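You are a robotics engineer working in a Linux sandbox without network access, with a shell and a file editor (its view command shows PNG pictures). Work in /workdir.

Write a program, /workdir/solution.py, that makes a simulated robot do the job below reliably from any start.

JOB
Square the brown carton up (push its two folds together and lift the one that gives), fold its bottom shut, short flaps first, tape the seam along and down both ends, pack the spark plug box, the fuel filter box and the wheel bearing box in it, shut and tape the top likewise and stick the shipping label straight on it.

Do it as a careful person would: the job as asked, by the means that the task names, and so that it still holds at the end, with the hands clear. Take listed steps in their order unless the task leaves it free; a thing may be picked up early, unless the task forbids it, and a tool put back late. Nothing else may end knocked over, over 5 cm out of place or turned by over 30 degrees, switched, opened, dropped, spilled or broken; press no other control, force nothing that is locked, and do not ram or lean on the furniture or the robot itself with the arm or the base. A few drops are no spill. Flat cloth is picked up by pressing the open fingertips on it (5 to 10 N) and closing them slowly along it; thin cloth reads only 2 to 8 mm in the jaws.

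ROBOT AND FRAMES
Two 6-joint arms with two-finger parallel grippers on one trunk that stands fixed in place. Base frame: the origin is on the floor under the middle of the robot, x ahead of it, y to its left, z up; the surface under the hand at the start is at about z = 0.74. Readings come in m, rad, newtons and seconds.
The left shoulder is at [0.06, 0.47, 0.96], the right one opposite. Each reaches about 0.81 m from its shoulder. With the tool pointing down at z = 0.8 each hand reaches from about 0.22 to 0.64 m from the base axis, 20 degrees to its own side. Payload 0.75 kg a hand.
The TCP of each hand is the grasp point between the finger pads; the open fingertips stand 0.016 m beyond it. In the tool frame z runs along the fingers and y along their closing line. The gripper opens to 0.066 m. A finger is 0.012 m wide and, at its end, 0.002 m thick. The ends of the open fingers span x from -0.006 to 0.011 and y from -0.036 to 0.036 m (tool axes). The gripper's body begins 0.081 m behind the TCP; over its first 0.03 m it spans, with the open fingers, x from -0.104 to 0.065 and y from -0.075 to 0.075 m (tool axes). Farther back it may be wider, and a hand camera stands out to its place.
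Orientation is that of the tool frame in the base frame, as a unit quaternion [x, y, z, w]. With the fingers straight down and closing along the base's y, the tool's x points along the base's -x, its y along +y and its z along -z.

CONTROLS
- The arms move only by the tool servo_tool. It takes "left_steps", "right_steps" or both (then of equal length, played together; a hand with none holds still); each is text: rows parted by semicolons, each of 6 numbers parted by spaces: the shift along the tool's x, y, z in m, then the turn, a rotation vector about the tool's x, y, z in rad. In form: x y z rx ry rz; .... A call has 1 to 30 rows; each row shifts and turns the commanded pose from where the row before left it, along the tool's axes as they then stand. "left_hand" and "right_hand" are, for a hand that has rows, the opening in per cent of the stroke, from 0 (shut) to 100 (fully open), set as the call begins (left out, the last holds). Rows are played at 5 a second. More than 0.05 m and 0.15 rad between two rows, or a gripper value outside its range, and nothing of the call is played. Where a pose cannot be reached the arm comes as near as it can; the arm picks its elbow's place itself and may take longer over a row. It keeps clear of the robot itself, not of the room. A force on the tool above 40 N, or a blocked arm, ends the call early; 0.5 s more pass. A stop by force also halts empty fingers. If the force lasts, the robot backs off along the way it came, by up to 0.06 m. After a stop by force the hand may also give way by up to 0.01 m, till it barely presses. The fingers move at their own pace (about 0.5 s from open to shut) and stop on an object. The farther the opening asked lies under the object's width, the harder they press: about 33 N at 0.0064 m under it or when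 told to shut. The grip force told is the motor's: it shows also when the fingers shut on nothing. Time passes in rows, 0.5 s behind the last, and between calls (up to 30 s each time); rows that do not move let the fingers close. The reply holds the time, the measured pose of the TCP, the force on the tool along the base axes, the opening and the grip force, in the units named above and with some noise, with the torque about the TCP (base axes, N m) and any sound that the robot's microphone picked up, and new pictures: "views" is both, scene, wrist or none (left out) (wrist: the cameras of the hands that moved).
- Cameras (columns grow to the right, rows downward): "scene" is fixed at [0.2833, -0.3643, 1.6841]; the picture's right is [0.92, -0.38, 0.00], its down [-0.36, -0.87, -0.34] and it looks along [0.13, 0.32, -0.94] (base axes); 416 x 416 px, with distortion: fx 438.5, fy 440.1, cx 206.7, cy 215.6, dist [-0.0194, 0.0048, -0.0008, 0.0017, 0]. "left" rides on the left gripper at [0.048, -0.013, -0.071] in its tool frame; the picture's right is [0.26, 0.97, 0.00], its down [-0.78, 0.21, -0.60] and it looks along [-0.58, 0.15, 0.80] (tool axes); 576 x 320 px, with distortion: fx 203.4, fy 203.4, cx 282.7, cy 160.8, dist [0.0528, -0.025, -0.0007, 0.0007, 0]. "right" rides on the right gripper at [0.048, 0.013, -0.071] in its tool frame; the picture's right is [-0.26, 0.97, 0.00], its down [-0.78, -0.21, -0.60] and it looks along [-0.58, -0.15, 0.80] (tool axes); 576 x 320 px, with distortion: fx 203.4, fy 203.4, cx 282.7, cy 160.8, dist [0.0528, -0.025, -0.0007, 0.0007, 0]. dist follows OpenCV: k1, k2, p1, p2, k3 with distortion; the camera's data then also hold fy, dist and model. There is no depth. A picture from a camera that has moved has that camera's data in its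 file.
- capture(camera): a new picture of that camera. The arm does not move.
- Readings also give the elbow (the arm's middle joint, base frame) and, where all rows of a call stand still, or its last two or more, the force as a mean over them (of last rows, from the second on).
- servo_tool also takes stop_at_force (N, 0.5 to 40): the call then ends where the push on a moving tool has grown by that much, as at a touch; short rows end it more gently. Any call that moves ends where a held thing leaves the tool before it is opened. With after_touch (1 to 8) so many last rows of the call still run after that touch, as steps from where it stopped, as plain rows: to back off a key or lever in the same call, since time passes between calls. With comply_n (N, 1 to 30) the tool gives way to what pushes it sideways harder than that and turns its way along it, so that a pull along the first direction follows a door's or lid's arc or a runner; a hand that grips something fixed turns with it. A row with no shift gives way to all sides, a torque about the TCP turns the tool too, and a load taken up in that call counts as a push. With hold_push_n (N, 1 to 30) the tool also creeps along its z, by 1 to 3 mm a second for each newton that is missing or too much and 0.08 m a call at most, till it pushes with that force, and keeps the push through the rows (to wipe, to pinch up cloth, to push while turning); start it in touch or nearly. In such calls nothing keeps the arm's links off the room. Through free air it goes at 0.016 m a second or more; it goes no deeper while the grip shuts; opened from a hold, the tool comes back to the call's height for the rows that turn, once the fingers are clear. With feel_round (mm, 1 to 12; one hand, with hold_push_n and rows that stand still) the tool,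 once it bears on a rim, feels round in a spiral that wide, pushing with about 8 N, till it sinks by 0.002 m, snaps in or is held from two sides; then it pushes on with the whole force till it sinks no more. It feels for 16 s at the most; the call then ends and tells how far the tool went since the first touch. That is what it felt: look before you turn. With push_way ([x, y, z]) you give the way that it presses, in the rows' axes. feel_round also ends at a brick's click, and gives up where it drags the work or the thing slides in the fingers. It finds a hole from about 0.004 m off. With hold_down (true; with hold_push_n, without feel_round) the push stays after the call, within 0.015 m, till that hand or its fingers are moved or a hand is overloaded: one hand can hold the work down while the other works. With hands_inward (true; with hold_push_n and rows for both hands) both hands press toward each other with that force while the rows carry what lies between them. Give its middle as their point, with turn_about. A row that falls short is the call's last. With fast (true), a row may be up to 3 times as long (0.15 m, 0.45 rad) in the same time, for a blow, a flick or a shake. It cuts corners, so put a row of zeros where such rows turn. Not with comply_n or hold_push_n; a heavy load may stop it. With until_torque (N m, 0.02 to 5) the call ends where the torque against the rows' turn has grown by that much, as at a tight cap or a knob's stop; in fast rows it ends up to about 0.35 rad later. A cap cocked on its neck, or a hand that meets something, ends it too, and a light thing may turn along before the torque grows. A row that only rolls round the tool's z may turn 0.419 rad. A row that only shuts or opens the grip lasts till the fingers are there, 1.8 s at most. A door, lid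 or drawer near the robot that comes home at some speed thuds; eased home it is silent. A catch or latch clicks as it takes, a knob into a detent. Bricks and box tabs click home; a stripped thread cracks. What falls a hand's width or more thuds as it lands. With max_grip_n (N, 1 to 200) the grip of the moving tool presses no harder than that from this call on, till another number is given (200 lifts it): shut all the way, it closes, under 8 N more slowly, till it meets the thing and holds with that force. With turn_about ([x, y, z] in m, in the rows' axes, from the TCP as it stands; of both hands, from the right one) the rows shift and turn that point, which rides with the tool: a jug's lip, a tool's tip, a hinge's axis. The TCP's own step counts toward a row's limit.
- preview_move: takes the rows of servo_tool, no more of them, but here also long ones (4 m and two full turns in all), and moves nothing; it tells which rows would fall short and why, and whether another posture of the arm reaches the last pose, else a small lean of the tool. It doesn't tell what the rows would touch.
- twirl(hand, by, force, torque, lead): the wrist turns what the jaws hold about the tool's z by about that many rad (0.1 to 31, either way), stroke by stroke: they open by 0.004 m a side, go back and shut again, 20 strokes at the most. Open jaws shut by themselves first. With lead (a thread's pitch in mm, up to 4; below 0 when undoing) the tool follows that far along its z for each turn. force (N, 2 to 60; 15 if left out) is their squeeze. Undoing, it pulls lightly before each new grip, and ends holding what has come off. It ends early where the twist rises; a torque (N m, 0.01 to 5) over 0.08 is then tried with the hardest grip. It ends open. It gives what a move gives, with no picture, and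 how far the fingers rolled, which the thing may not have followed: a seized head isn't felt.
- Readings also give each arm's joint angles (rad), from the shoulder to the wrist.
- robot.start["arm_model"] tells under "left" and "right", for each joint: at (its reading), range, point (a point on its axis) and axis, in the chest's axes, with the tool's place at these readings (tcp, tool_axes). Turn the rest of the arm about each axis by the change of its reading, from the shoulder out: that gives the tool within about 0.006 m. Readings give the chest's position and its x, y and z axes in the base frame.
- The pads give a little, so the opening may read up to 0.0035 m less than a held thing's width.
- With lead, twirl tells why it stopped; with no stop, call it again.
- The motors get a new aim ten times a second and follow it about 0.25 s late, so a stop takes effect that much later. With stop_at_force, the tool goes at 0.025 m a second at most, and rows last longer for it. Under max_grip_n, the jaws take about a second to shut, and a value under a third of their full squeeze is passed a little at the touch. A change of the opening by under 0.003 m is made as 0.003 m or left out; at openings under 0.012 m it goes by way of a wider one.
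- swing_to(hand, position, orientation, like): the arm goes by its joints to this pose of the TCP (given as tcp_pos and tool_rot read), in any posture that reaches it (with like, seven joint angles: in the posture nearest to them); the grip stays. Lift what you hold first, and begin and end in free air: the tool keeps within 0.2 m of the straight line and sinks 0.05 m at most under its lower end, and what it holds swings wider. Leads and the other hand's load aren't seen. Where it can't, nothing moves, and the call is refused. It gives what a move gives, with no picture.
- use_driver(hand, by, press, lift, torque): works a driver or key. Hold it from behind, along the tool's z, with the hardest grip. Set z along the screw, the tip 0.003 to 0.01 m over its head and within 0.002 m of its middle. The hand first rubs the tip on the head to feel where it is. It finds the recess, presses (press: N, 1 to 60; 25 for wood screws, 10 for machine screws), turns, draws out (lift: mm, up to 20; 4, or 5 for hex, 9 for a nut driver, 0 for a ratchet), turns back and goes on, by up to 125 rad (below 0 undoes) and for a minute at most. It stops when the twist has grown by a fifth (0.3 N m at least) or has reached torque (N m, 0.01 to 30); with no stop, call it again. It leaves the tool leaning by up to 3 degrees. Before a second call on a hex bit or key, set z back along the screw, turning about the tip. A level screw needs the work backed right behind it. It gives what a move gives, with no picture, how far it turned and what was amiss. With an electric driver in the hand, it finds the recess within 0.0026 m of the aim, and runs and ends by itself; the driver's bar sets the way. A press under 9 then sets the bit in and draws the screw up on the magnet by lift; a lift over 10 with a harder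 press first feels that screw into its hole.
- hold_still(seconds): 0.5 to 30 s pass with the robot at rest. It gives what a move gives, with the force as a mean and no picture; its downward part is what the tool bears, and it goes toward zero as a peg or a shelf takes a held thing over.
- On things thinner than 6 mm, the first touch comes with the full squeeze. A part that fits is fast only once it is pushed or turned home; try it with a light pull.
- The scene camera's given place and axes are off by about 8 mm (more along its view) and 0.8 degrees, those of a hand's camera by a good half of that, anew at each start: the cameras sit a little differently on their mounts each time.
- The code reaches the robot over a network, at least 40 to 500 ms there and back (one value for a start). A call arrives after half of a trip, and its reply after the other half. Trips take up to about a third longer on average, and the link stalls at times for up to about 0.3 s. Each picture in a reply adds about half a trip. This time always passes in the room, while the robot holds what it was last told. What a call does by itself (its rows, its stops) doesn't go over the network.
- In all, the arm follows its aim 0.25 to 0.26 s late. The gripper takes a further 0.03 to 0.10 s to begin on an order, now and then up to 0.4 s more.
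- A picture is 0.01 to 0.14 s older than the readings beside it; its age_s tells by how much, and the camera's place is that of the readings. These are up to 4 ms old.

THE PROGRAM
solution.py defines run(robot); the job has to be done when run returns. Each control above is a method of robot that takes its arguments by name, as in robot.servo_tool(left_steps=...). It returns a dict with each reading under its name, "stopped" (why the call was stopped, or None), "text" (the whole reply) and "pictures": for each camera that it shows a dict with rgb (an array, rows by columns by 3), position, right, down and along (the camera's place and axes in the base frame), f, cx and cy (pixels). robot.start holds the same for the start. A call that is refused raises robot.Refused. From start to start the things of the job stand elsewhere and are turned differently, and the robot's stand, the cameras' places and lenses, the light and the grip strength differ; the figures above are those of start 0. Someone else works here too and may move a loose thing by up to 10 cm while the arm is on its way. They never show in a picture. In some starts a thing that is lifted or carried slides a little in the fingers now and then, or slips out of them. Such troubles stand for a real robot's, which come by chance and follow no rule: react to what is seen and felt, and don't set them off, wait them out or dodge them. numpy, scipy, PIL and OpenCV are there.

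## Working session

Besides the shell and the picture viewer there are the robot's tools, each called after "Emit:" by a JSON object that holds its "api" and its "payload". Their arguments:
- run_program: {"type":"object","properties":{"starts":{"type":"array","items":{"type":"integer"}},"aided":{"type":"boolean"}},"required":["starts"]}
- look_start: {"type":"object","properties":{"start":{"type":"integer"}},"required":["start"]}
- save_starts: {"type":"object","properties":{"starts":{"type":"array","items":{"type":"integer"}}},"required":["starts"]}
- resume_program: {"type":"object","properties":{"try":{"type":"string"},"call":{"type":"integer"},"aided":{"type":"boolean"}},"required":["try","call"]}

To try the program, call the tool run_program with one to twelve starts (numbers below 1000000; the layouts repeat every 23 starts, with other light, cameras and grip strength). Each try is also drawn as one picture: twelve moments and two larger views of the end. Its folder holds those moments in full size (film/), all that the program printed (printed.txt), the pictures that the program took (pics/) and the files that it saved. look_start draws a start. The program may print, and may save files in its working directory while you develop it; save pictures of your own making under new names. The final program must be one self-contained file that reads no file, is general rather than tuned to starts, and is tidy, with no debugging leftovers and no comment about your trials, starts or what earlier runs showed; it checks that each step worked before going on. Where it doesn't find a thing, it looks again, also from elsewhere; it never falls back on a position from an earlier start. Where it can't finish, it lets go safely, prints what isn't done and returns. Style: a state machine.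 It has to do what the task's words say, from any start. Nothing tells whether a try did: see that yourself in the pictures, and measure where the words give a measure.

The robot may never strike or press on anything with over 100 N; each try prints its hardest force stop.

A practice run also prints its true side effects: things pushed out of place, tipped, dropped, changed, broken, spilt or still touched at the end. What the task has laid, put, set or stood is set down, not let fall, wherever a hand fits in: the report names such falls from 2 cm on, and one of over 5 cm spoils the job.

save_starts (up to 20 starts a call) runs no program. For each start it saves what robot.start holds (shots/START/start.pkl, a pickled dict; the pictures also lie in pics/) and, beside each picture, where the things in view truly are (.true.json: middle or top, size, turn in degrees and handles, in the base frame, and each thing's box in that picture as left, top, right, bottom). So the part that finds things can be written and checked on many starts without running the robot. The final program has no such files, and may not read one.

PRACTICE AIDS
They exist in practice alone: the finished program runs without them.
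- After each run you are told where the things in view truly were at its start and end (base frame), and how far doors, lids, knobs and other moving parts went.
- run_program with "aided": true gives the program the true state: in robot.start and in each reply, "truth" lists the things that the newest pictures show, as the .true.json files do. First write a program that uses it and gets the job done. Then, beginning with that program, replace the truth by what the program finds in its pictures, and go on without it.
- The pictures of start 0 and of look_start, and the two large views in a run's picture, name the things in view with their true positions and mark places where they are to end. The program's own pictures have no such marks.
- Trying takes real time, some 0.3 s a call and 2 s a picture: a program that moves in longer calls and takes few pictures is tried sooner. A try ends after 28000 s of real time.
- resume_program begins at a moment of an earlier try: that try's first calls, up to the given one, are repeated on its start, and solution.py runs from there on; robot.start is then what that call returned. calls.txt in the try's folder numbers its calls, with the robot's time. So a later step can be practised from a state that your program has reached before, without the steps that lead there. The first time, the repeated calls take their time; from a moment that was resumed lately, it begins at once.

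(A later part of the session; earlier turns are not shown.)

```bash
cd /workdir && cat src/p8_job.py src/p9_machine.py dev/devjob.py dev/f4.py dev/f1.py dev/use.sh dev/lg.sh dev/see.py
```

```text
# ---------------------------------------------------------------- taping

GUN_VIA = gun_over(flat(0.52, 0.34, 20 * DEG), 0, 0.92, -35)   # where the gun hangs between its board and the carton
WALL, TOP, LEG = END + SHEET + ROLLER, LID + ROLLER, 0.01      # the roller's middle on an end, on top, at the tape's ends


class Taper(Folder):
    """The states that use the tape gun. The right hand holds the long flaps down meanwhile."""

    gun = gun_place = None

    def fetch_gun(self):
        """Takes the gun by its handle and rolls it up on the rim of its roll, where the fingers can bear it."""
        gun, left = self.gun, self.left
        self.find(gun, [left], swing=math.pi)
        self.approach(gun, lambda: {left: grasping(gun.pose).back(0.07)}, -1, left_hand=70)
        self.move({left: grasping(gun.pose)}, speed=0.05)
        self.settle(left)
        self.grip(left, 0)
        self.pause(0.5)
        if not 0.016 < left.width < 0.028:
            raise Trouble("the handle of the tape gun is not in the fingers")
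        self.gun_place = gun.pose
        self.move({left: [rolled(gun.pose, angle, 0.001) @ GUN_GRIP for angle in range(15, 86, 10)]},
                  speed=0.06, spin=0.4, push={left: 1.5 * Z})
        self.take(left, gun, GUN_GRIP.inv())
        left.load, left.probe = (GUN_MASS, gun.hold @ GUN_CENTRE), gun.hold.p
        self.move({left: rolled(gun.pose, 85, 0.1) @ gun.hold.inv()}, speed=0.06, push={left: 0 * Z})
        return "tape"

    def roll(self, *stations, speed=0.035):
        """Leads the roller through stations: place along the seam, height, lean, and push forward and upward."""
        self.follow([self.left], lambda _, *station: taping(self.gun.hold, self.carton.pose, *station), stations,
                    speed=speed, spin=0.35)

    def tape(self):
        """Lays one strip up the near end, along the seam and down the far end, and cuts it."""
        K, left, right = self.carton.pose, self.left, self.right
        way = (GUN_VIA, gun_over(flat(0.36, 0.2, 25 * DEG), 0, K.p[2] + 0.14, -35), gun_over(K, -0.14, 0.12, -38))
        self.move({left: [pose @ self.gun.hold.inv() for pose in way]})
        self.roll((-WALL - 0.012, LEG, -40), speed=0.06)
        self.settle(left)
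        self.heard = []
        self.roll((-WALL, LEG, -40), (-WALL, LEG, -40, 5), speed=0.015)
        self.roll((-WALL, LEG + 0.005, -40, 5, 1), (-WALL, 0.05, -40, 5, 1))
        if "rip" not in self.heard:
            raise Trouble("the tape did not stick to the near end")
        self.roll((-WALL, 0.062, -38, 2, 1), (-0.123, 0.074, -32, 0, 1), (-0.106, 0.072, -18, 0.5, 0), speed=0.025)
        self.roll((-0.106, TOP, -15), (-0.106, TOP, -15, 0, -11), speed=0.015)
        self.roll((-0.1, TOP, -15, 1, -11), (-0.088, TOP, -15, 1, -11))
        self.press({right: 0 * Z})
        self.move({right: [right.target.back(0.05).shifted(0.02 * Z), holding_side(K).back(0.04)]})
        self.move({right: holding_side(K)}, speed=0.04)
        self.press({right: -20 * Z})
        self.roll((0, TOP, -8, 1, -10), (0.06, TOP, 0, 1, -9), (0.104, TOP, 20, 1, -6))
        self.roll((0.125, 0.064, 25, 1, 0), (0.1335, 0.052, 35, 0, -1), (0.1335, 0.044, 55, 0, -1), (0.13, 0.038, 72, 0, -0.5),
                  (WALL, 0.038, 72), (WALL, 0.038, 72, -7.5, 0), speed=0.02)
        self.roll((WALL, 0.033, 72, -7.5, -1), (WALL, LEG, 72, -7.5, -1), speed=0.02)
        for lean in range(50, 13, -6):
            self.roll((WALL, LEG, lean, -3, -0.5))
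            if "snap" in self.heard:
                break
        self.roll((WALL + 0.025, LEG + 0.003, lean + 5))
        self.roll((0.17, 0.09, 35), speed=0.1)
        return "return_gun"

    def return_gun(self):
        """Lays the gun down where it lay, and takes the right hand off the carton."""
        gun, left, right = self.gun, self.left, self.right
        tool = gun.hold.inv()
        self.move({left: [pose @ tool for pose in (GUN_VIA, rolled(self.gun_place, 85, 0.1), rolled(self.gun_place, 85, 0.015))]})
        self.settle(left)
        self.move({left: rolled(self.gun_place, 85) @ tool}, speed=0.03)
        left.load = (0.4 * GUN_MASS, left.load[1])
        self.move({left: [rolled(self.gun_place, angle) @ tool for angle in (75, 60, 45, 30, 20, 10)]}, speed=0.06, spin=0.4)
        self.leave(left, self.gun_place)
        self.grip(left, 0.046)
        self.move({left: left.target.back(0.1)}, speed=0.08)
        self.press({right: 0 * Z})
        self.move({right: right.target.back(0.04).shifted(0.03 * Z)})
        return "check_seam"

    def check_seam(self):
        self.find(self.carton, self.both)
        if self.flaps(LEFT, RIGHT).min() < 80:
            raise Trouble("the tape does not hold the flaps")
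        return "lay_down" if self.end == "bottom" else "fetch_label"


# ---------------------------------------------------------------- packing and labelling

FLOOR = -0.0448
# Size and colours of each box; its place in the carton; the lean of the fingers, and how far along the box they grip.
SPARES = {"spark plug box": ((0.088, 0.026, 0.026), (RED, WHITE, UNCLEAR), (0.024, 0.014), 10, -0.01),
          "fuel filter box": ((0.07, 0.036, 0.034), (GREEN, WHITE, UNCLEAR, MAT), (0.02, -0.026), 10, -0.004),
          "wheel bearing box": ((0.048, 0.048, 0.024), (BLUE, WHITE, UNCLEAR), (-0.046, 0), 0, 0.008)}
LABEL_Y = -0.03


class Job(Taper):
    """The state machine."""

    label = None

    def take_stock(self):
        """Calibrates the arms and cameras, and finds everything on the table."""
        (blank, gun_board, spares), views, _ = survey(self)
        self.blank, self.gun, self.label = make_flat_carton(blank.place), make_gun(), make_label()
        self.boxes = [make_box(name, *spare[:2]) for name, spare in SPARES.items()]
        leaflet = make_leaflet()
        boards = [block("board", flat(*slab.place, TABLE), (*slab.size, 0.006)) for slab in (gun_board, spares)]
        self.spares_board = boards[1]
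        self.things += [*boards, self.blank, block("tub", flat(0.7, -0.62, 0, TABLE), (0.5, 0.4, 0.11))]
        wanted = [(leaflet, (0.68, 0), 0.12, 0.1), (self.gun, gun_board.place, 0.2, math.pi)]
        wanted += [(thing, spares.place, 0.2, math.pi / 2) for thing in (self.label, *self.boxes)]
        for thing, near, reach, swing in wanted:
            thing.pose.p[:2] = near[:2]
            showing = [view for view in views if view.shows(view.project(thing.pose.p + 0.03 * Z))[0]]
            if not self.spot(thing, showing, reach, swing):
                self.find(thing, [self.left if near[1] > 0 else self.right], reach, swing)
            self.things.append(thing)
        label = self.label
        if (label.pose.p[:2] - spares.place[:2]) @ label.pose.R[:2, 0] < 0:
            label.pose = label.pose @ Pose(R=rz(math.pi))
        self.feeder = block("feeder", label.pose @ Pose((0.026, 0, -0.0755)), (0.118, 0.12, 0.075))
        self.things.append(self.feeder)
        return "make_room"

    def best_pinch(self, box):
        """The tool's pose in the frame of a box that leaves the hand most room to pick it up."""
        (length, width, height), _, _, lean, along = SPARES[box.name]
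        right, solids = self.right, self.obstacles(box, self.table)

        def worth(pinch):
            poses = [(box.pose @ pinch).shifted(up * Z) for up in (0, 0.03, 0.07)]
            room = min(right.room(pose, 1) for pose in poses)
            if room < 0.1:
                return -1.0
            postures = [right.ik(pose, 1) for pose in poses]
            gap = min(self.clearance(right, postures, solids, width + 0.02).min(), 0.012)
            return gap + 0.004 * min(room, 0.4) - 0.001 * abs(postures[0][5])

        headings = range(0, 360, 90 if length == width else 180)
        return max((pinching(Pose(), height, heading, lean, along) for heading in headings), key=worth)

    def pack(self):
        """Sets the next box down on the carton's floor."""
        if not self.boxes:
            return "fold_short"
        box, right, carton = self.boxes[0], self.right, self.carton
        (_, width, height), _, (x, y), lean, along = SPARES[box.name]
        self.find(box, [right], swing=math.pi / 2)
        self.approach(box, lambda: {right: (box.pose @ self.best_pinch(box)).shifted(0.045 * Z)}, 1,
                      right_hand=min(100, 100 * (width + 0.02) / STROKE))
        pinch = self.best_pinch(box)
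        self.move({right: box.pose @ pinch}, speed=0.05)
        self.settle(right)
        self.grip(right, 0, 12)
        self.pause(0.7)
        if abs(right.width - width) > 0.006:
            raise Trouble(f"the {box.name} is not in the fingers")
        self.take(right, box, pinching(Pose(), height, 0, lean, along).inv())
        self.move({right: right.target.shifted(0.04 * Z)}, speed=0.05)
        spot = carton.pose @ Pose((x, y, FLOOR + height / 2 + 0.002))
        over = carton.pose @ Pose((x / 2 - 0.02, y / 2 - 0.01, 0.11 + height / 2))
        tool = box.hold.inv()
        self.travel({right: right.posture(over @ tool, 1)})
        self.anchor(right)
        self.move({right: [spot.shifted(up * Z) @ tool for up in (0.09, 0.02)]}, speed=0.07)
        self.settle(right)
        self.move({right: spot @ tool}, speed=0.03)
        self.leave(right, spot)
        self.grip(right, right.width + 0.009, 12)
        self.move({right: [spot.shifted(0.09 * Z) @ tool, over @ tool]}, speed=0.08)
        self.boxes.pop(0)
        return "pack"

    def fetch_label(self):
        """Nips the end of the label that stands out from the feeder, and peels it off."""
        label, right = self.label, self.right
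        self.find(label, [right])
        self.approach(label, lambda: {right: nipping(label.pose, -0.085, 0.004)}, -1, right_hand=40, max_grip_n=200)
        F = label.pose
        self.move({right: [nipping(F, -0.07, 0), nipping(F, -0.043, 0)]}, speed=0.04)
        self.settle(right, within=0.001)
        self.grip(right, 0)
        self.pause(0.7)
        self.move({right: [nipping(F, x, z) for x, z in ((-0.052, 0.008), (-0.08, 0.025), (-0.13, 0.06), (-0.16, 0.1))]},
                  speed=0.03)
        self.things.remove(label)
        return "stick_label"

    def stick_label(self):
        """Lowers the label onto the top, free end first, and dabs it down with the left hand."""
        K, left, right = self.carton.pose, self.left, self.right

        def dab(x, y, up=0.0):
            return K @ resting(vec(x, LABEL_Y + y, LID + 0.0005 + up), slant(-90, 35))

        self.move({right: [nipping(K, -0.09, LID + 0.12, LABEL_Y - 0.05), nipping(K, -0.024, LID + 0.07, LABEL_Y)]})
        self.settle(right)
        self.move({right: [nipping(K, x, LID + z, LABEL_Y)
                           for x, z in ((-0.024, 0.054), (-0.033, 0.04), (-0.039, 0.025), (-0.042, 0.01))]}, speed=0.025)
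        self.travel({left: left.posture(dab(0.02, 0, 0.05), 1)}, left_hand=55)
        self.anchor(left)
        self.move({left: dab(0.02, 0, 0.012)})
        self.move({left: dab(0.02, 0)}, speed=0.02)
        self.press({left: -8 * Z})
        self.grip(right, 0.008)
        self.move({right: nipping(K, -0.062, LID + 0.008, LABEL_Y)}, speed=0.02)
        self.move({right: nipping(K, -0.1, LID + 0.04, LABEL_Y)}, speed=0.04)
        self.travel({right: REST})
        for x, y in ((-0.03, 0), (-0.03, 0.024), (-0.03, -0.024), (0.03, -0.024), (0.03, 0.024)):
            self.press({left: 0 * Z}, 2)
            self.move({left: [left.target.shifted(0.015 * Z), dab(x, y, 0.015)]}, speed=0.06)
            self.move({left: dab(x, y)}, speed=0.025)
            self.press({left: -8 * Z})
        self.press({left: 0 * Z}, 2)
        self.move({left: left.target.shifted(0.05 * Z)})
        self.label.pose = K @ Pose((0, LABEL_Y, LID + 0.0005))
        self.find(self.label, self.both)
        return "finish"

    def finish(self):
        self.travel({arm: REST for arm in self.both})


# ---------------------------------------------------------------- the machine

class Machine(Job):
    """Runs the states, and decides where to go on when one of them fails."""

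    TRIES = 3

    def __init__(self, robot):
        super().__init__(robot)
        self.state = "take_stock"
        self.failures = Counter()

    def step(self):
        self.attempt = self.failures[self.state, self.end]
        try:
            self.state = getattr(self, self.state)()
        except Trouble as trouble:
            self.recover(trouble)

    def recover(self, trouble):
        self.state = None

    def work(self):
        while self.state:
            self.step()


def run(robot):
    Machine(robot).work()
"""Dev(Machine): logs, checkpoints per state (ck_<n>_<state>.pkl), resumes by clock+joints."""
from harness import *
import load
def mm(v): return np.round(np.asarray(v)*1000).astype(int).tolist()
def dg(v): return np.round(np.asarray(v)/DEG).astype(int).tolist()
def true_carton(T):
    g=lambda n:T.get(('brown carton '+n).strip())
    W={n:vec(*g(n)['centre']) for n in ('','back wall','left wall','right wall') if g(n)}
    fl=' '.join('%s%s%.0f'%(w[2][0].upper(),w[3][0],t['now']) for n,t in sorted(T.items()) for w in [n.split()] if n.endswith('flap') and abs(t['now'])>3)
    if len(W)<3: return 'walls %d %s'%(len(W),fl)
    for a,b,c,d in (('','back wall','left wall','right wall'),('left wall','right wall','','back wall')):
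        for a,b in ((a,b),(b,a)):
            if a not in W: W[a]=W[c]+W[d]-W[b]
    c=np.mean(list(W.values()),0); x=W['left wall']-W['right wall']; y=W['']-W['back wall']
    s=math.asin(np.clip(unit(x)@unit(y),-1,1))/DEG
    if abs(unit(x)[2])>0.03 or abs(unit(y)[2])>0.03: fl+=' rise%.0f/%.0f'%(math.asin(unit(x)[2])/DEG,math.asin(unit(y)[2])/DEG)
    if abs(unit(x)[2])<0.5: h=wrap(math.atan2(x[1],x[0]),math.pi)/DEG
    else: h=wrap(math.atan2(y[1],y[0])-math.pi/2,math.pi)/DEG
    return 'TRUE %s h%.1f s%.1f %s'%(mm(c),h,s,fl)
class Dev(Machine):
    STOP=None; RECOVER=False; QUIET=False
    def fit(s,thing,views,spread=None,axes=np.eye(3)):
        before=thing.pose; got=[]; real=load.refine
        def spy(*a,**k): r=real(*a,**k); got.append(r); got.append((thing.pose,thing.shape)); return r
        load.refine=spy
        try: ok=super().fit(thing,views,spread,axes)
        finally: load.refine=real
        if s.state!='take_stock' or not ok:
            (sh,n),(P,S)=got[:2]; d,a=before.gap(P); T=s.robot.fresh; t=''
            if thing.name=='carton': t='%s %s'%(dg(S[:5]),true_carton(T))
            else:
                nm={'flat carton':'brown carton','tape gun':'red tape gun','label':'shipping label'}.get(thing.name,thing.name)
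                tt=[v for k,v in T.items() if k.endswith(nm)]
                if tt: t='TRUE %s y%.0f'%(mm(tt[0]['centre']),tt[0]['yaw'])
            say(' %d fit %s %s v%d %.2f/%d d%.0f,%.1f %s h%.1f %s'%(s.robot.n,thing.name[:6],'ok' if ok else 'NO',len(views),sh,n,d*1000,a/DEG,mm(P.p),math.atan2(-P.R[0,1],P.R[1,1])/DEG,t))
        return ok
    def expect(s,arms,within,trouble):
        if 'held up' not in trouble or max(a.miss for a in arms)>0.006:
            say(' %d exp %s: %s'%(s.robot.n,trouble[:22],' '.join('%s%s F%s'%(a.name[0],mm(a.pose.p-a.target.p),np.round(a.force).astype(int).tolist()) for a in arms)))
        super().expect(arms,within,trouble)
    TRACE={}
    def errs(s): return ' '.join('%s%s F%s'%(a.name[0],mm(a.pose.p-a.target.p),np.round(a.force).astype(int).tolist()) for a in s.both)
    def follow(s,arms,grip,stations,**o):
        k,cams=s.TRACE.get(grip.__name__,(0,()))
        if not k: return super().follow(arms,grip,stations,**o)
        for i in range(0,len(stations),k):
            super().follow(arms,grip,stations[i:i+k],**o); e=s.errs()
            for c in cams: s.look(c)
            say(' %d tr'%s.robot.n,[round(float(x),3) for x in stations[i:i+k][-1] if np.isscalar(x)][:3],e,true_carton(s.robot.fresh))
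    def checkpoint(s,name=None):
        if 'clock' not in s.robot.last: s.pause(0.5)
        px=s.robot; s.robot=None; e=px.last
        key=(round(e['clock'],2),tuple(np.round(s.left.q,3)),tuple(np.round(s.right.q,3)))
        fn='ck_%03d_%s.pkl'%(px.n,name or s.state); cls=s.__class__; s.__class__=Dev; pickle.dump((s,px.n),open(fn,'wb')); s.robot=px; s.__class__=cls
        with open('ck_index.txt','a') as f: f.write(json.dumps([key[0],key[1]+key[2],fn,px.n])+'\n')
    def step(s):
        if s.STOP and s.STOP(s): say('STOP before',s.state,s.end,'call',s.robot.n,'t%.0f'%s.robot.clock); s.state=None; return
        if s.robot.n: s.checkpoint()
        say('== %s %s call %d t%.0f'%(s.state,s.end,s.robot.n,s.robot.clock))
        super().step()
    def recover(s,trouble):
        say('TROUBLE',s.state,s.end,'call',s.robot.n,trouble,[l.strip().split('/')[-1] for l in traceback.format_exc().splitlines() if '/src/p' in l][1:4])
        if not s.RECOVER:
            for c in ('scene','left','right'): s.look(c)
            say(true_carton(s.robot.fresh)); s.state=None; return
        super().recover(trouble)
def start(robot,cls=Dev):
    e=robot.start
    if e['clock']<0.5:
        px=Proxy(robot); j=cls(px); px.body=j; return j
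    best=None
    for d,line in [(f.split('/')[-2],l) for f in sorted(glob.glob('/workdir/runs/*/ck_index.txt')) for l in open(f)]:
        t,q,fn,n=json.loads(line)
        qq=np.r_[np.delete(e['left_joint angles'],2),np.delete(e['right_joint angles'],2)] if 'left_joint angles' in e else np.array(q)
        miss=abs(t-e['clock'])+100*abs(qq-q).max()
        if best is None or miss<=best[0]: best=(miss,d,fn)
    j,n=pickle.load(open('/workdir/runs/%s/%s'%best[1:],'rb')); j.__class__=cls
    px=Proxy(robot,n); j.robot=px; px.body=j; j.read(e); say('RESUMED',best); return j
def go(robot,stop=None,recover=False,cls=Dev):
    try:
        j=start(robot,cls); cls.STOP=staticmethod(stop) if stop else None; cls.RECOVER=recover
        j.work(); say('END t%.0f wall %.0f calls %d'%(j.robot.clock,time.time()-j.robot.t0,j.robot.n))
    except Exception: say(traceback.format_exc()[-1200:])
from devjob import *
class E(Dev):
    TRACE={'forks_on_folds':(3,['scene']),'folding_long':(1,['scene','left'])}
    def find(s,thing,*a,**k):
        s.look('scene'); say('FIND',true_carton(s.robot.fresh)); raise Trouble('stop')
def run(robot): go(robot,lambda s:s.state in('stand_up','fetch_gun'),cls=E)
from devjob import *
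def run(robot): go(robot, lambda s: s.state=='fetch_gun')
#!/bin/bash
printf "import sys; sys.path.insert(0,'/workdir/dev')\n" > /workdir/solution.py; cat /workdir/dev/$1.py >> /workdir/solution.py; date
#!/bin/bash
# dev/lg.sh RUN [grep pattern] [tail n]: logs of all starts of a run (default newest)
r=${1:-$(ls -d /workdir/runs/* | tail -1 | xargs basename | cut -d_ -f1)}
for d in $(ls -d /workdir/runs/${r}* | sort -V); do echo "--- $(basename $d)"; grep -E "${2:-.}" $d/log.txt | tail -${3:-1000} | cut -c1-${W:-200} | sed -E 's/, /,/g'; done
"""python3 dev/see.py RUN_startN call0 call1 [scale] [cols]: pictures of these calls with the model of the last checkpoint before/after"""
import sys; sys.path.insert(0,'/workdir/dev')
from devjob import *
from show import *
def ck(d,n,after=False):
    F=sorted(glob.glob(d+'/ck_*.pkl')); N=[int(os.path.basename(f).split('_')[1]) for f in F]
    f=([f for f,k in zip(F,N) if k>=n][:1] if after else [])+[f for f,k in zip(F,N) if k<=n][::-1]
    return pickle.load(open(f[0],'rb'))[0]
def views(d,a,b,j=None):
    j=j or ck(d,a); body,V=logviews(d,j); return j,[v for v in V if a<=v.e['n']<=b]
if __name__=='__main__':
    d='/workdir/runs/'+sys.argv[1]; a,b=int(sys.argv[2]),int(sys.argv[3]); j=ck(d,b,True); j,V=views(d,a,b,j)
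    sheet([draw(v,[t for t in j.things if not t.hold and any(p.colours for p in t.solids)]) for v in V],int(sys.argv[4]) if len(sys.argv)>4 else 3)
```

```bash
cd /workdir && cat src/p2_survey.py dev/harness.py dev/load.py dev/dryjob.py dev/dry.py
```

```text
# ---------------------------------------------------------------- survey

def balance(views):
    """Sets the colour cast of one camera by the green of the table."""
    tints = []
    for view in views:
        uv = view.project(lattice((0.3, -0.5, TABLE), (0.66, 0.5, TABLE), 0.01))
        tints += [pick(view.tints, uv[None])[0][view.shows(uv)]]
    tints = np.vstack(tints)
    tints = tints[(tints[:, 0] > 4.1) & (tints[:, 1] < -0.02)]
    green = np.median(tints[tints[:, 1] < np.percentile(tints[:, 1], 70)], axis=0)
    views[0].cast += np.clip(green - (4.75, -0.16, 0.07), (-0.5, -0.1, -0.12), (0.5, 0.1, 0.12))


def ridge_points(image, least):
    """Sub-pixel places where the image rises most steeply, and the way it rises there."""
    gx, gy = (cv2.GaussianBlur(cv2.Sobel(image, cv2.CV_32F, i, 1 - i) / 8, (0, 0), 0.7) for i in (1, 0))
    slope = np.hypot(gx, gy)
    v, u = np.nonzero(slope > max(least, np.percentile(slope, 85)))
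    uv, peak = np.column_stack([u, v]).astype(float), slope[v, u]
    way = np.column_stack([gx[v, u], gy[v, u]]) / peak[:, None]
    before, after = pick(slope, np.stack([uv - way, uv + way], 1)).T
    keep = (peak > before) & (peak >= after)
    uv += way * (0.5 * (before - after) / np.minimum(before - 2 * peak + after, -1e-9))[:, None]
    return uv[keep], way[keep]


def tan_edges(view):
    """Rays to the border between card or wood and the table, and its inward normals."""
    r, g, _ = np.moveaxis(view.smooth, 2, 0)
    uv, way = ridge_points((r - g) / cv2.GaussianBlur(r + g, (0, 0), 3), 0.015)
    beside = uv[:, None] + way[:, None] * vec(3, 4, -3, -4)[:, None]
    keep = (pick(view.colours, beside, cv2.INTER_NEAREST) == (TAN, TAN, MAT, MAT)).all(1)
    if not keep.any():
        return np.zeros((0, 3)), np.zeros((0, 2))
    return view.sights(uv[keep][::3]), way[keep][::3]


class Slab:
    """A flat tan thing on the table: the flat carton or a board.

    Each stretch of its outline is given as: outward normal, from and to along the side, and the
    distance out and height of its upper and of its lower edge.
    """

    def __init__(self, size, stretches, near, reach, yaws):
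        self.size, self.near, self.reach, self.yaws = size, near, reach, yaws
        self.normals = np.array([s[0] for s in stretches])
        self.figures = np.array([s[1:] for s in stretches])
        self.place = None

    def sides(self, place, eye):
        """Both ends and the outward normal of each stretch, as seen from the eye."""
        frame = flat(*place, TABLE)
        eye = frame.inv() @ eye
        first, last, out1, z1, out2, z2 = self.figures.T
        out = self.normals @ eye
        upper = (out1 - out) / (eye[2] - z1) > (out2 - out) / (eye[2] - z2)
        middle = self.normals * np.where(upper, out1, out2)[:, None] + np.where(upper, z1, z2)[:, None] * Z
        along = abs(self.normals[:, [1, 0, 2]])
        return (frame @ (middle + along * first[:, None]), frame @ (middle + along * last[:, None]),
                self.normals @ frame.R.T)


def board(size, near):
    a, b = size[0] / 2, size[1] / 2
    stretches = [(n, -along, along, out, 0.006, out, 0.0005) for n, out, along in
                 ((X, a, b), (-X, a, b), (Y, b, a), (-Y, b, a))]
    return Slab(size, stretches, near, 0.16, (-90, 90))


def flat_carton():
    stretches = [(Y, -0.045, 0.045, 0.185, 0.006, 0.185, 0.0005), (-Y, -0.045, 0.045, 0.185, 0.012, 0.185, 0.005)]
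    for n in (X, -X):
        flap = sorted(n[0] * vec(0.055, 0.12))
        stretches += [(n, 0.04, 0.18, 0.1225, 0.009, 0.1258, 0.002), (n, -0.03, 0.03, 0.1258, 0.012, 0.1258, 0.0005),
                      (n, -0.18, -0.04, 0.1258, 0.012, 0.1225, 0.003),
                      (Y, *flap, 0.182, 0.006, 0.182, 0.0005), (-Y, *flap, 0.182, 0.012, 0.182, 0.005)]
    return Slab((0.252, 0.366), stretches, (0.45, 0.02), 0.16, (-45, 46))


class Plan:
    """A level grid of points over the table."""

    def __init__(self, low, high, step):
        self.step = step
        self.xs, self.ys = (np.arange(a, b, step) for a, b in zip(low, high))
        self.x, self.y = np.meshgrid(self.xs, self.ys, indexing="ij")

    def warp(self, view, image, z):
        points = np.stack([self.x, self.y, np.full_like(self.x, z)], -1)
        return pick(image.astype(np.float32), view.project(points).reshape(*self.x.shape, 2))

    def box_kernel(self, size, yaw, rim):
        """Masks of a turned rectangle and of a rim round it."""
        n = int((math.hypot(*size) / 2 + rim) / self.step) + 1
        x, y = np.meshgrid(*[np.arange(-n, n + 1) * self.step] * 2, indexing="ij")
        c, s = math.cos(yaw), math.sin(yaw)
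        out = np.maximum(abs(c * x + s * y) - size[0] / 2, abs(c * y - s * x) - size[1] / 2)
        return (out <= 0).astype(np.float32), ((out > 0) & (out < rim)).astype(np.float32), out

    def best(self, score, allowed):
        i = np.unravel_index(np.argmax(np.where(allowed, score, -np.inf)), score.shape)
        return score[i], self.x[i], self.y[i]


def correlate(image, kernel):
    return cv2.filter2D(image, -1, kernel, borderType=cv2.BORDER_CONSTANT)


def guess_slabs(views, slabs):
    """Rough places of the slabs, from a plan of tan and table votes."""
    plan = Plan((0.1, -0.7), (0.9, 0.7), 0.005)
    tan = sum(plan.warp(v, v.colours == TAN, BOARD_TOP) for v in views)
    table = sum(plan.warp(v, v.colours == MAT, BOARD_TOP) for v in views)
    bare, wood = table / (tan + table + 0.5), tan / (tan + table + 0.5)
    for slab in slabs:
        allowed = np.hypot(plan.x - slab.near[0], plan.y - slab.near[1]) < slab.reach
        found = []
        for yaw in np.arange(*slab.yaws, 3) * DEG:
            inside, rim, out = plan.box_kernel(slab.size, yaw, 0.02)
            border = inside * (out > -0.02)
            score = (correlate(bare, rim / rim.sum() - inside / inside.sum() - border / border.sum())
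                     + correlate(wood, border / border.sum()))
            found.append((*plan.best(score, allowed), yaw))
        score, *slab.place = max(found)
        if score < 0.5:
            raise Trouble("the flat carton and the two boards were not all seen")
        local = flat(*slab.place).inv() @ np.stack([plan.x, plan.y, 0 * plan.x], -1)
        taken = (abs(local[..., :2]) < vec(*slab.size) / 2).all(-1)
        bare[taken], wood[taken] = 0.5, 0.0


def outlines(slabs, places, eye):
    return [np.vstack(part) for part in zip(*(s.sides(p, eye) for s, p in zip(slabs, places)))]


def side_planes(start, end, eye):
    normals = np.cross(start - eye, end - eye)
    return normals / np.linalg.norm(normals, axis=1, keepdims=True)


def match_sides(pose, rays, inward, sides, gate):
    """For each edge ray the side that it belongs to, or -1."""
    start, end, outward = sides
    planes = side_planes(start, end, pose.p)
    planes *= -np.sign((planes * outward).sum(1))[:, None]
    rays = rays @ pose.R.T
    hits = pose.p + rays * ((BOARD_TOP - pose.p[2]) / np.minimum(rays[:, 2:], -1e-3))
    along = ((hits[:, None] - start) * (end - start)).sum(2) / ((end - start) ** 2).sum(1)
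    facing = (planes @ pose.R)[:, :2]
    facing /= np.linalg.norm(facing, axis=1, keepdims=True)
    miss = abs(rays @ planes.T)
    miss[(abs(along - 0.5) > 0.5 + 0.3 * gate / np.linalg.norm(end - start, axis=1))
         | (inward @ facing.T < 0.9)] = np.inf
    return np.where(miss.min(1) < gate, miss.argmin(1), -1)


def calibrate(body, views, slabs):
    """Fits the errors of both arms and all cameras, and the slabs' places, to the edges in the views."""
    arm_spread = np.r_[0.02, 0.01, 0.012, 0.05, 0.04, 0.025, [0.005] * 3, 0.006, 0.01, 0.002, [0.005] * 3, [0.006] * 3]
    spread = np.r_[arm_spread, arm_spread, 0.005, 0.005, 0.012, [0.009] * 3, [1.0] * 3 * len(slabs)]
    spans = {body.left: slice(0, 18), body.right: slice(18, 36), None: slice(36, 42)}
    prior = np.r_[np.zeros(42), np.ravel([s.place for s in slabs])]
    edges = [tan_edges(v) for v in views]

    def misses(x, view, rays, which):
        pose = view.placed(x[spans[view.arm]])
        start, end, _ = outlines(slabs, x[42:].reshape(-1, 3), view.told.p)
        return ((rays @ pose.R.T) * side_planes(start, end, pose.p)[which]).sum(1) * view.focal[0]

    x = prior.copy()
    for gate in (30, 24, 18, 13, 9, 6, 4, 3, 2.5, 2.5):
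        H, g = np.diag(spread ** -2), (x - prior) / spread ** 2
        shares = []
        for view, (rays, inward) in zip(views, edges):
            view.pose = view.placed(x[spans[view.arm]])
            sides = outlines(slabs, x[42:].reshape(-1, 3), view.pose.p)
            which = match_sides(view.pose, rays, inward, sides, gate / view.focal[0])
            shares.append(((which >= 0).sum(), len(which)))
            rays, which = rays[which >= 0], which[which >= 0]
            r = misses(x, view, rays, which)
            columns = np.r_[np.arange(42)[spans[view.arm]], 42:len(x)]
            J = np.column_stack([misses(x + 1e-5 * np.eye(len(x))[c], view, rays, which) - r for c in columns]) / 1e-5
            weight = 0.15 / (1 + (3 * r / gate) ** 2) / (gate / 2.5) ** 2
            H[np.ix_(columns, columns)] += J.T @ (J * weight[:, None])
            g[columns] += J.T @ (weight * r)
        x -= np.linalg.solve(H, g)
    for arm in body.arms.values():
        arm.errors = x[spans[arm]].copy()
    body.scene_errors = x[36:42].copy()
    for view in views:
        view.pose = view.placed(x[spans[view.arm]])
    for slab, place in zip(slabs, x[42:].reshape(-1, 3)):
        slab.place = place
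    return np.array(shares)


def make_slabs():
    return [flat_carton(), board((0.35, 0.16), (0.48, 0.35)), board((0.35, 0.22), (0.45, -0.32))]


REST = vec(-0.25, -0.55, 2.1, 0.0, 1.45, -0.25)
SURVEY = np.array([[-0.1, -0.62, 2.72, 0.88, 0.62, -2.67], [0.47, 0.66, 1.12, -0.36, 1.72, -2.66],
                   [0.8, 0.15, 1.86, -0.09, 1.02, -2.01], [1.45, -0.12, 2.28, -1.48, 1.39, -1.31],
                   [0.53, 0.13, 2.0, -0.58, 0.57, -0.91], [0.7, -0.14, 2.55, 1.94, 0.48, -0.6],
                   [0.56, 0.3, 1.58, 0.39, 1.71, -0.1], [0.95, -0.11, 2.12, 0.13, 0.63, 0.89],
                   [0.18, 0.18, 1.89, 1.17, 1.17, 1.93], [0.54, 0.56, 1.17, 0.04, 1.48, 2.02]])


def survey(body):
    """Looks at the table from many sides, calibrates, and returns the slabs and the views."""
    arms = (body.left, body.right)
    for arm in arms:
        body.swing(arm, REST)
    views = [body.look("scene")]
    for q in SURVEY:
        body.sweep({arm: q for arm in arms})
        body.pause(0.5)
        views += [body.look(arm.name) for arm in arms]
    body.sweep({arm: REST for arm in arms})
    for arm in (None, *arms):
        balance([view for view in views if view.arm is arm])
    slabs = make_slabs()
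    for _ in range(2):
        guess_slabs(views, slabs)
        shares = calibrate(body, views, slabs)
    return slabs, views, shares
from load import *
import traceback
class Proxy:
    def __init__(s,robot,n=0):
        s._r=robot; s.start=robot.start; s.Refused=robot.Refused; s.n=n; s.truth={}; s.t0=time.time(); s.clock=0; s.body=None; s.take(robot.start,'start',{})
    def take(s,r,name,kw):
        s.fresh={t['name']:t for t in r.get('truth') or []}; s.truth.update(s.fresh); s.clock=r.get('clock',s.clock); s.last=r
        e={k:v for k,v in r.items() if k!='pictures'}; e.update(call=name,kw=kw,n=s.n,wall=time.time()-s.t0,pics={})
        if s.body: e['arms']={h:dict(goal=a.goal.copy(),errors=a.errors.copy(),sent=a.sent.p.copy(),sentR=a.sent.R.copy(),push=a.push.copy()) for h,a in s.body.arms.items()}; e['scene_errors']=s.body.scene_errors
        for c,p in (r.get('pictures') or {}).items():
            e['pics'][c]={k:v for k,v in p.items() if k!='rgb'}; fn='p%04d_%s.png'%(s.n,c); e['pics'][c]['file']=fn
            cv2.imwrite(fn,p['rgb'][...,::-1])
        with open('log.pkl','ab') as f: pickle.dump(e,f)
        for line in r.get('text','').split('\n'):
            if not line.startswith(('clock','left','right','chest','pictures','truth','taken')) and line.strip(): say('  #%d %s'%(s.n,line[:200]))
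        return r
    def __getattr__(s,name):
        def f(**kw):
            r=getattr(s._r,name)(**kw); s.n+=1; return s.take(r,name,kw)
        return f
_log=[]
def say(*a):
    if not _log: _log.append(open('log.txt','w'))
    print(*a,file=_log[0],flush=True)
class NS: pass
def begin(robot,ck=None):
    if ck is None:
        px=Proxy(robot); body=Body(px); st=NS()
    else:
        body,st,n=pickle.load(open('/workdir/runs/'+ck+'.pkl','rb')); px=Proxy(robot,n); body.robot=px; body.read(robot.start)
    px.body=body; return body,st
def mark(body,st,name):
    px=body.robot; body.robot=None
    pickle.dump((body,st,px.n),open(name+'.pkl','wb')); body.robot=px; say('MARK',name,'call',px.n,'t',px.clock,'wall %.0f'%(time.time()-px.t0))
def rep(body,tag=''):
    px=body.robot; out=[]
    for a in body.arms.values():
        out.append('%s e%s F%s w%.0f'%(a.name[0],np.round((a.pose.p-a.target.p)*1000).astype(int).tolist(),np.round(a.force).astype(int).tolist(),a.width*1000))
    T=px.fresh; c=''
    for n,t in sorted(T.items()):
        if 'now' in t: w=n.split(); c+=' %s%s:%.0f'%(w[2][0].upper(),w[3][0],t['now'])
    if 'brown carton' in T: t=T['brown carton']; c+=' C%s y%.0f t%s'%(t['centre'],t['yaw'],t['tilt'])
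    say('%d %s'%(px.n,tag),*out,'|',c)
def snap(body,tag='',*cams):
    V=[body.look(c) for c in cams or ['scene']]; rep(body,tag); return V
def guarded(f):
    def run(robot):
        try: f(robot)
        except Exception: say(traceback.format_exc()[-900:])
    return run
def peek(b,arm,eye,tgt,low=0.80,keep=None,pitch=-0.3,go=True):
    """put the arm's camera at eye, looking at tgt (a little above the fingers)"""
    if not hasattr(arm,'seat'): arm.seat=b.look(arm.name).seat
    pts=np.vstack([HAND_BODY,finger_points(arm.width)]); best=[]
    for roll in np.arange(0,360,15)*DEG:
        T=Pose(eye,aim(vec(*tgt)-vec(*eye),vec(1,0.01,0.013))@rz(roll)@rx(pitch))@arm.seat.inv(); P=T@pts
        if P[:,2].min()>low and arm.room(T)>0.1 and (keep is None or keep(P)): best.append((abs(arm.ik(T)-arm.goal).max(),roll,T))
    if not best: say('no peek',eye); return None
    T=min(best,key=lambda x:x[0])[2]
    if go: b.sweep({arm:arm.ik(T)}); b.call('hold_still',seconds=0.5); return b.look(arm.name)
    return T
def cpose(b):
    """true pose of the carton from its walls: x from right wall to left wall, z along the tube (toward the top flaps)"""
    T=b.robot.fresh; g=lambda n:T.get('brown carton '+n)
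    return {n:vec(*t['centre']) for n in ('left wall','right wall','back wall') for t in [g(n)] if t},{n:vec(*t['axis']) for n in ('left wall','right wall','back wall') for t in [g(n)] if t}
import glob,pickle,json,time,os,sys
for _f in sorted(glob.glob('/workdir/src/p*.py')): exec(compile(open(_f).read(),_f,'exec'))
np.set_printoptions(precision=4,suppress=True,linewidth=170)
def readlog(d):
    out=[]
    with open(d+'/log.pkl','rb') as f:
        while True:
            try: e=pickle.load(f); out.append({**(out[-1] if out else {}),**e})
            except EOFError: return out
class Fake:
    class Refused(Exception): pass
    def __init__(s,start): s.start=start
def logviews(d,body=None):
    L=readlog(d); body=body or Body(Fake(L[0])); V=[]
    for e in L:
        body.read(e)
        if 'arms' in e:
            for h,a in e['arms'].items(): body.arms[h].errors=a['errors']
            body.scene_errors=e['scene_errors']
        for c,p in e['pics'].items():
            v=View({**p,'rgb':cv2.imread(d+'/'+p['file'])[...,::-1].copy()},body.arms.get(c),body.casts[c]); v.file=p['file']; v.e=e
            v.pose=v.placed(body.scene_errors if v.arm is None else v.arm.errors); V.append(v)
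    return body,V
"""python3 dev/dryjob.py starts... : kinematic dry run of the whole job with a collision audit"""
import sys; sys.path.insert(0,'/workdir/dev')
import load, traceback
from load import *
WD=pickle.load(open('/workdir/dev/worlds.pkl','rb'))
def line(): return [f.lineno for f in traceback.extract_stack() if 'p7' in f.filename or 'p8' in f.filename or 'p9' in f.filename][0]
class Robot:
    class Refused(Exception): pass
class Dry(Job):
    def call(s,control,**kw):
        s.t+=0.8+0.2*max([kw[k].count(';')+1 for k in kw if k.endswith('_steps')] or [0])+kw.get('seconds',0)
        for h,a in s.arms.items():
            a.q=a.goal.copy()
            if h+'_hand' in kw: a.width=kw[h+'_hand']*STROKE/100
        s.heard+=['rip']
        if s.state=='fetch_gun' and kw.get('left_hand')==0: s.left.width=0.022
        if s.state=='pack' and kw.get('right_hand')==0: s.right.width=SPARES[s.boxes[0].name][0][1]
        return {}
    def look(s,camera): s.pics+=1; s.t+=0.3
    def fit(s,*a,**k): return True
    def play(s,joints,push=None,**o):
        for a,Q in joints.items():
            w=o.get(a.name+'_hand'); 
            for t in s.things:
                if t.hold: continue
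                if t.name in ('carton','flat carton') and s.state in ('square','stand_up','lay_down','place','make_room') and not s.free: continue
                D=s.clearance(a,Q,t.solids); d=D.min(); k=(s.state+s.end[0],a.name[0],t.name+'*'*s.free)
                if d<s.audit.get(k,0.012): s.audit[k]=d; s.where[k]=(Q[D.argmin()].copy(),a.width,line())
            r=min(min(*(q-a.LIMITS[:,0]),*(a.LIMITS[:,1]-q)) for q in Q); k=(s.state+s.end[0],a.name[0],'room')
            if r/DEG/1000<s.audit.get(k,0.008): s.audit[k]=r/DEG/1000
        d=s.apart(joints).min(); k=(s.state+s.end[0],'','apart')
        if d<s.audit.get(k,0.02): s.audit[k]=d; s.where[k]=(0,0,line())
        Job.play(s,joints,push,**o)
    def sweep(s,*a,**k): s.free=1; Job.sweep(s,*a,**k); s.free=0
def world(n):
    b,st,_=pickle.load(open('/workdir/runs/077_start%d/cal.pkl'%n,'rb')); e=readlog('/workdir/runs/077_start%d'%n)[-1]; r=Robot(); r.start=e
    j=Dry(r); j.t=j.pics=j.free=0; j.audit={}; j.where={}; w=WD[n]
    for h,a in j.arms.items(): a.errors=b.arms[h].errors; a.seat=b.arms[h].seat; a.q=REST.copy(); j.reset(a)
    load.survey=lambda body:(st.slabs,[],0)
    def spot(t,*a):
        t.pose=Pose(*w[{'spark plug box':'red','fuel filter box':'green','wheel bearing box':'blue'}.get(t.name,t.name)]); return True
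    j.spot=spot; return j
def dry(n):
    j=world(n); j.state='take_stock'; t0=time.time(); seq=[]
    try:
        while j.state and len(seq)<40:
            seq.append(j.state); j.state=getattr(j,j.state)()
    except Trouble as e: print(n,'TROUBLE',j.state,j.end,e,[l.strip() for l in traceback.format_exc().splitlines() if 'p7' in l or 'p8' in l][-1][-40:])
    return j,seq,time.time()-t0
if __name__=='__main__':
    A={}
    for n in map(int,sys.argv[1:]):
        j,seq,t=dry(n); print('%d: t%.0f p%d d%d'%(n,j.t,j.pics,seq.count('make_room')-1),end='; ')
        for k,d in j.audit.items():
            if d<A.get(k,(1,))[0]: A[k]=(d,'%d%s'%(n,'@%d'%j.where[k][2] if k in j.where else ''))
    o={}
    for (s,a,t),(d,n) in A.items(): o.setdefault(s,[]).append('%s:%s %.0f(%s)'%(a,t[:7],d*1000,n))
    for s in o: print(s,'; '.join(o[s]))
"""python3 dev/dry.py eN : kinematic dry run (joints follow their goals, pictures are blank)"""
import sys,os,importlib,re; sys.path.insert(0,'/workdir/dev')
import harness
from harness import *
name=sys.argv[1]; src=open('/workdir/dev/%s.py'%name).read(); ck=re.search(r"begin\(robot,'([^']*)'",src).group(1)
b,st,n=pickle.load(open('/workdir/runs/'+ck+'.pkl','rb')); Lg=readlog('/workdir/runs/'+ck.split('/')[0]); last=[e for e in Lg if e['n']<=n][-1]
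T={}
for e in Lg:
    if e['n']<=n: T.update({t['name']:t for t in e.get('truth') or []})
PIC={}
for d in ('007_start20',):
    for e in readlog('/workdir/runs/'+d):
        for c,p in e['pics'].items(): PIC[c]=(p,e)
class Dry:
    class Refused(Exception): pass
    def __init__(s): s.start={k:v for k,v in last.items() if k not in('pics','arms')}; s.start['text']=''; s.start['truth']=list(T.values()); s.t=0
    def __getattr__(s,name):
        def f(**kw):
            r=dict(s.start); body=BODY[0]
            for h,a in body.arms.items():
                r[h+'_joint angles']=np.insert(a.goal,2,0).tolist()
                if h+'_hand' in kw: s.start[h+'_grip_width']=r[h+'_grip_width']=kw[h+'_hand']*STROKE/100
            s.t+=0.8+0.2*max([kw[k].count(';')+1 for k in kw if k.endswith('_steps')] or [0]); r['clock']=s.t
            if name=='capture':
                c=kw['camera']; p,e=PIC[c]; p=dict(p,rgb=np.zeros((8,8,3),np.uint8))
                if c!='scene':
                    a=body.arms[c]; M=a.chain(a.goal)[0]@a.chain(np.delete(e[c+'_joint angles'],2))[0].inv()
                    p['position']=M@p['position']
                    for k in ('right','down','along'): p[k]=M.R@p[k]
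                r['pictures']={c:p}
            return r
        return f
BODY=[]; _b=harness.begin
def begin(robot,ck=None):
    b,st=_b(robot,ck); BODY.append(b); return b,st
harness.begin=begin
os.makedirs('/tmp/dry',exist_ok=True); os.chdir('/tmp/dry')
importlib.import_module(name).run(Dry())
t=open('log.txt').read().splitlines(); print('\n'.join(x[:150] for x in t if not re.match(r'\d+ |     roller',x)))
```

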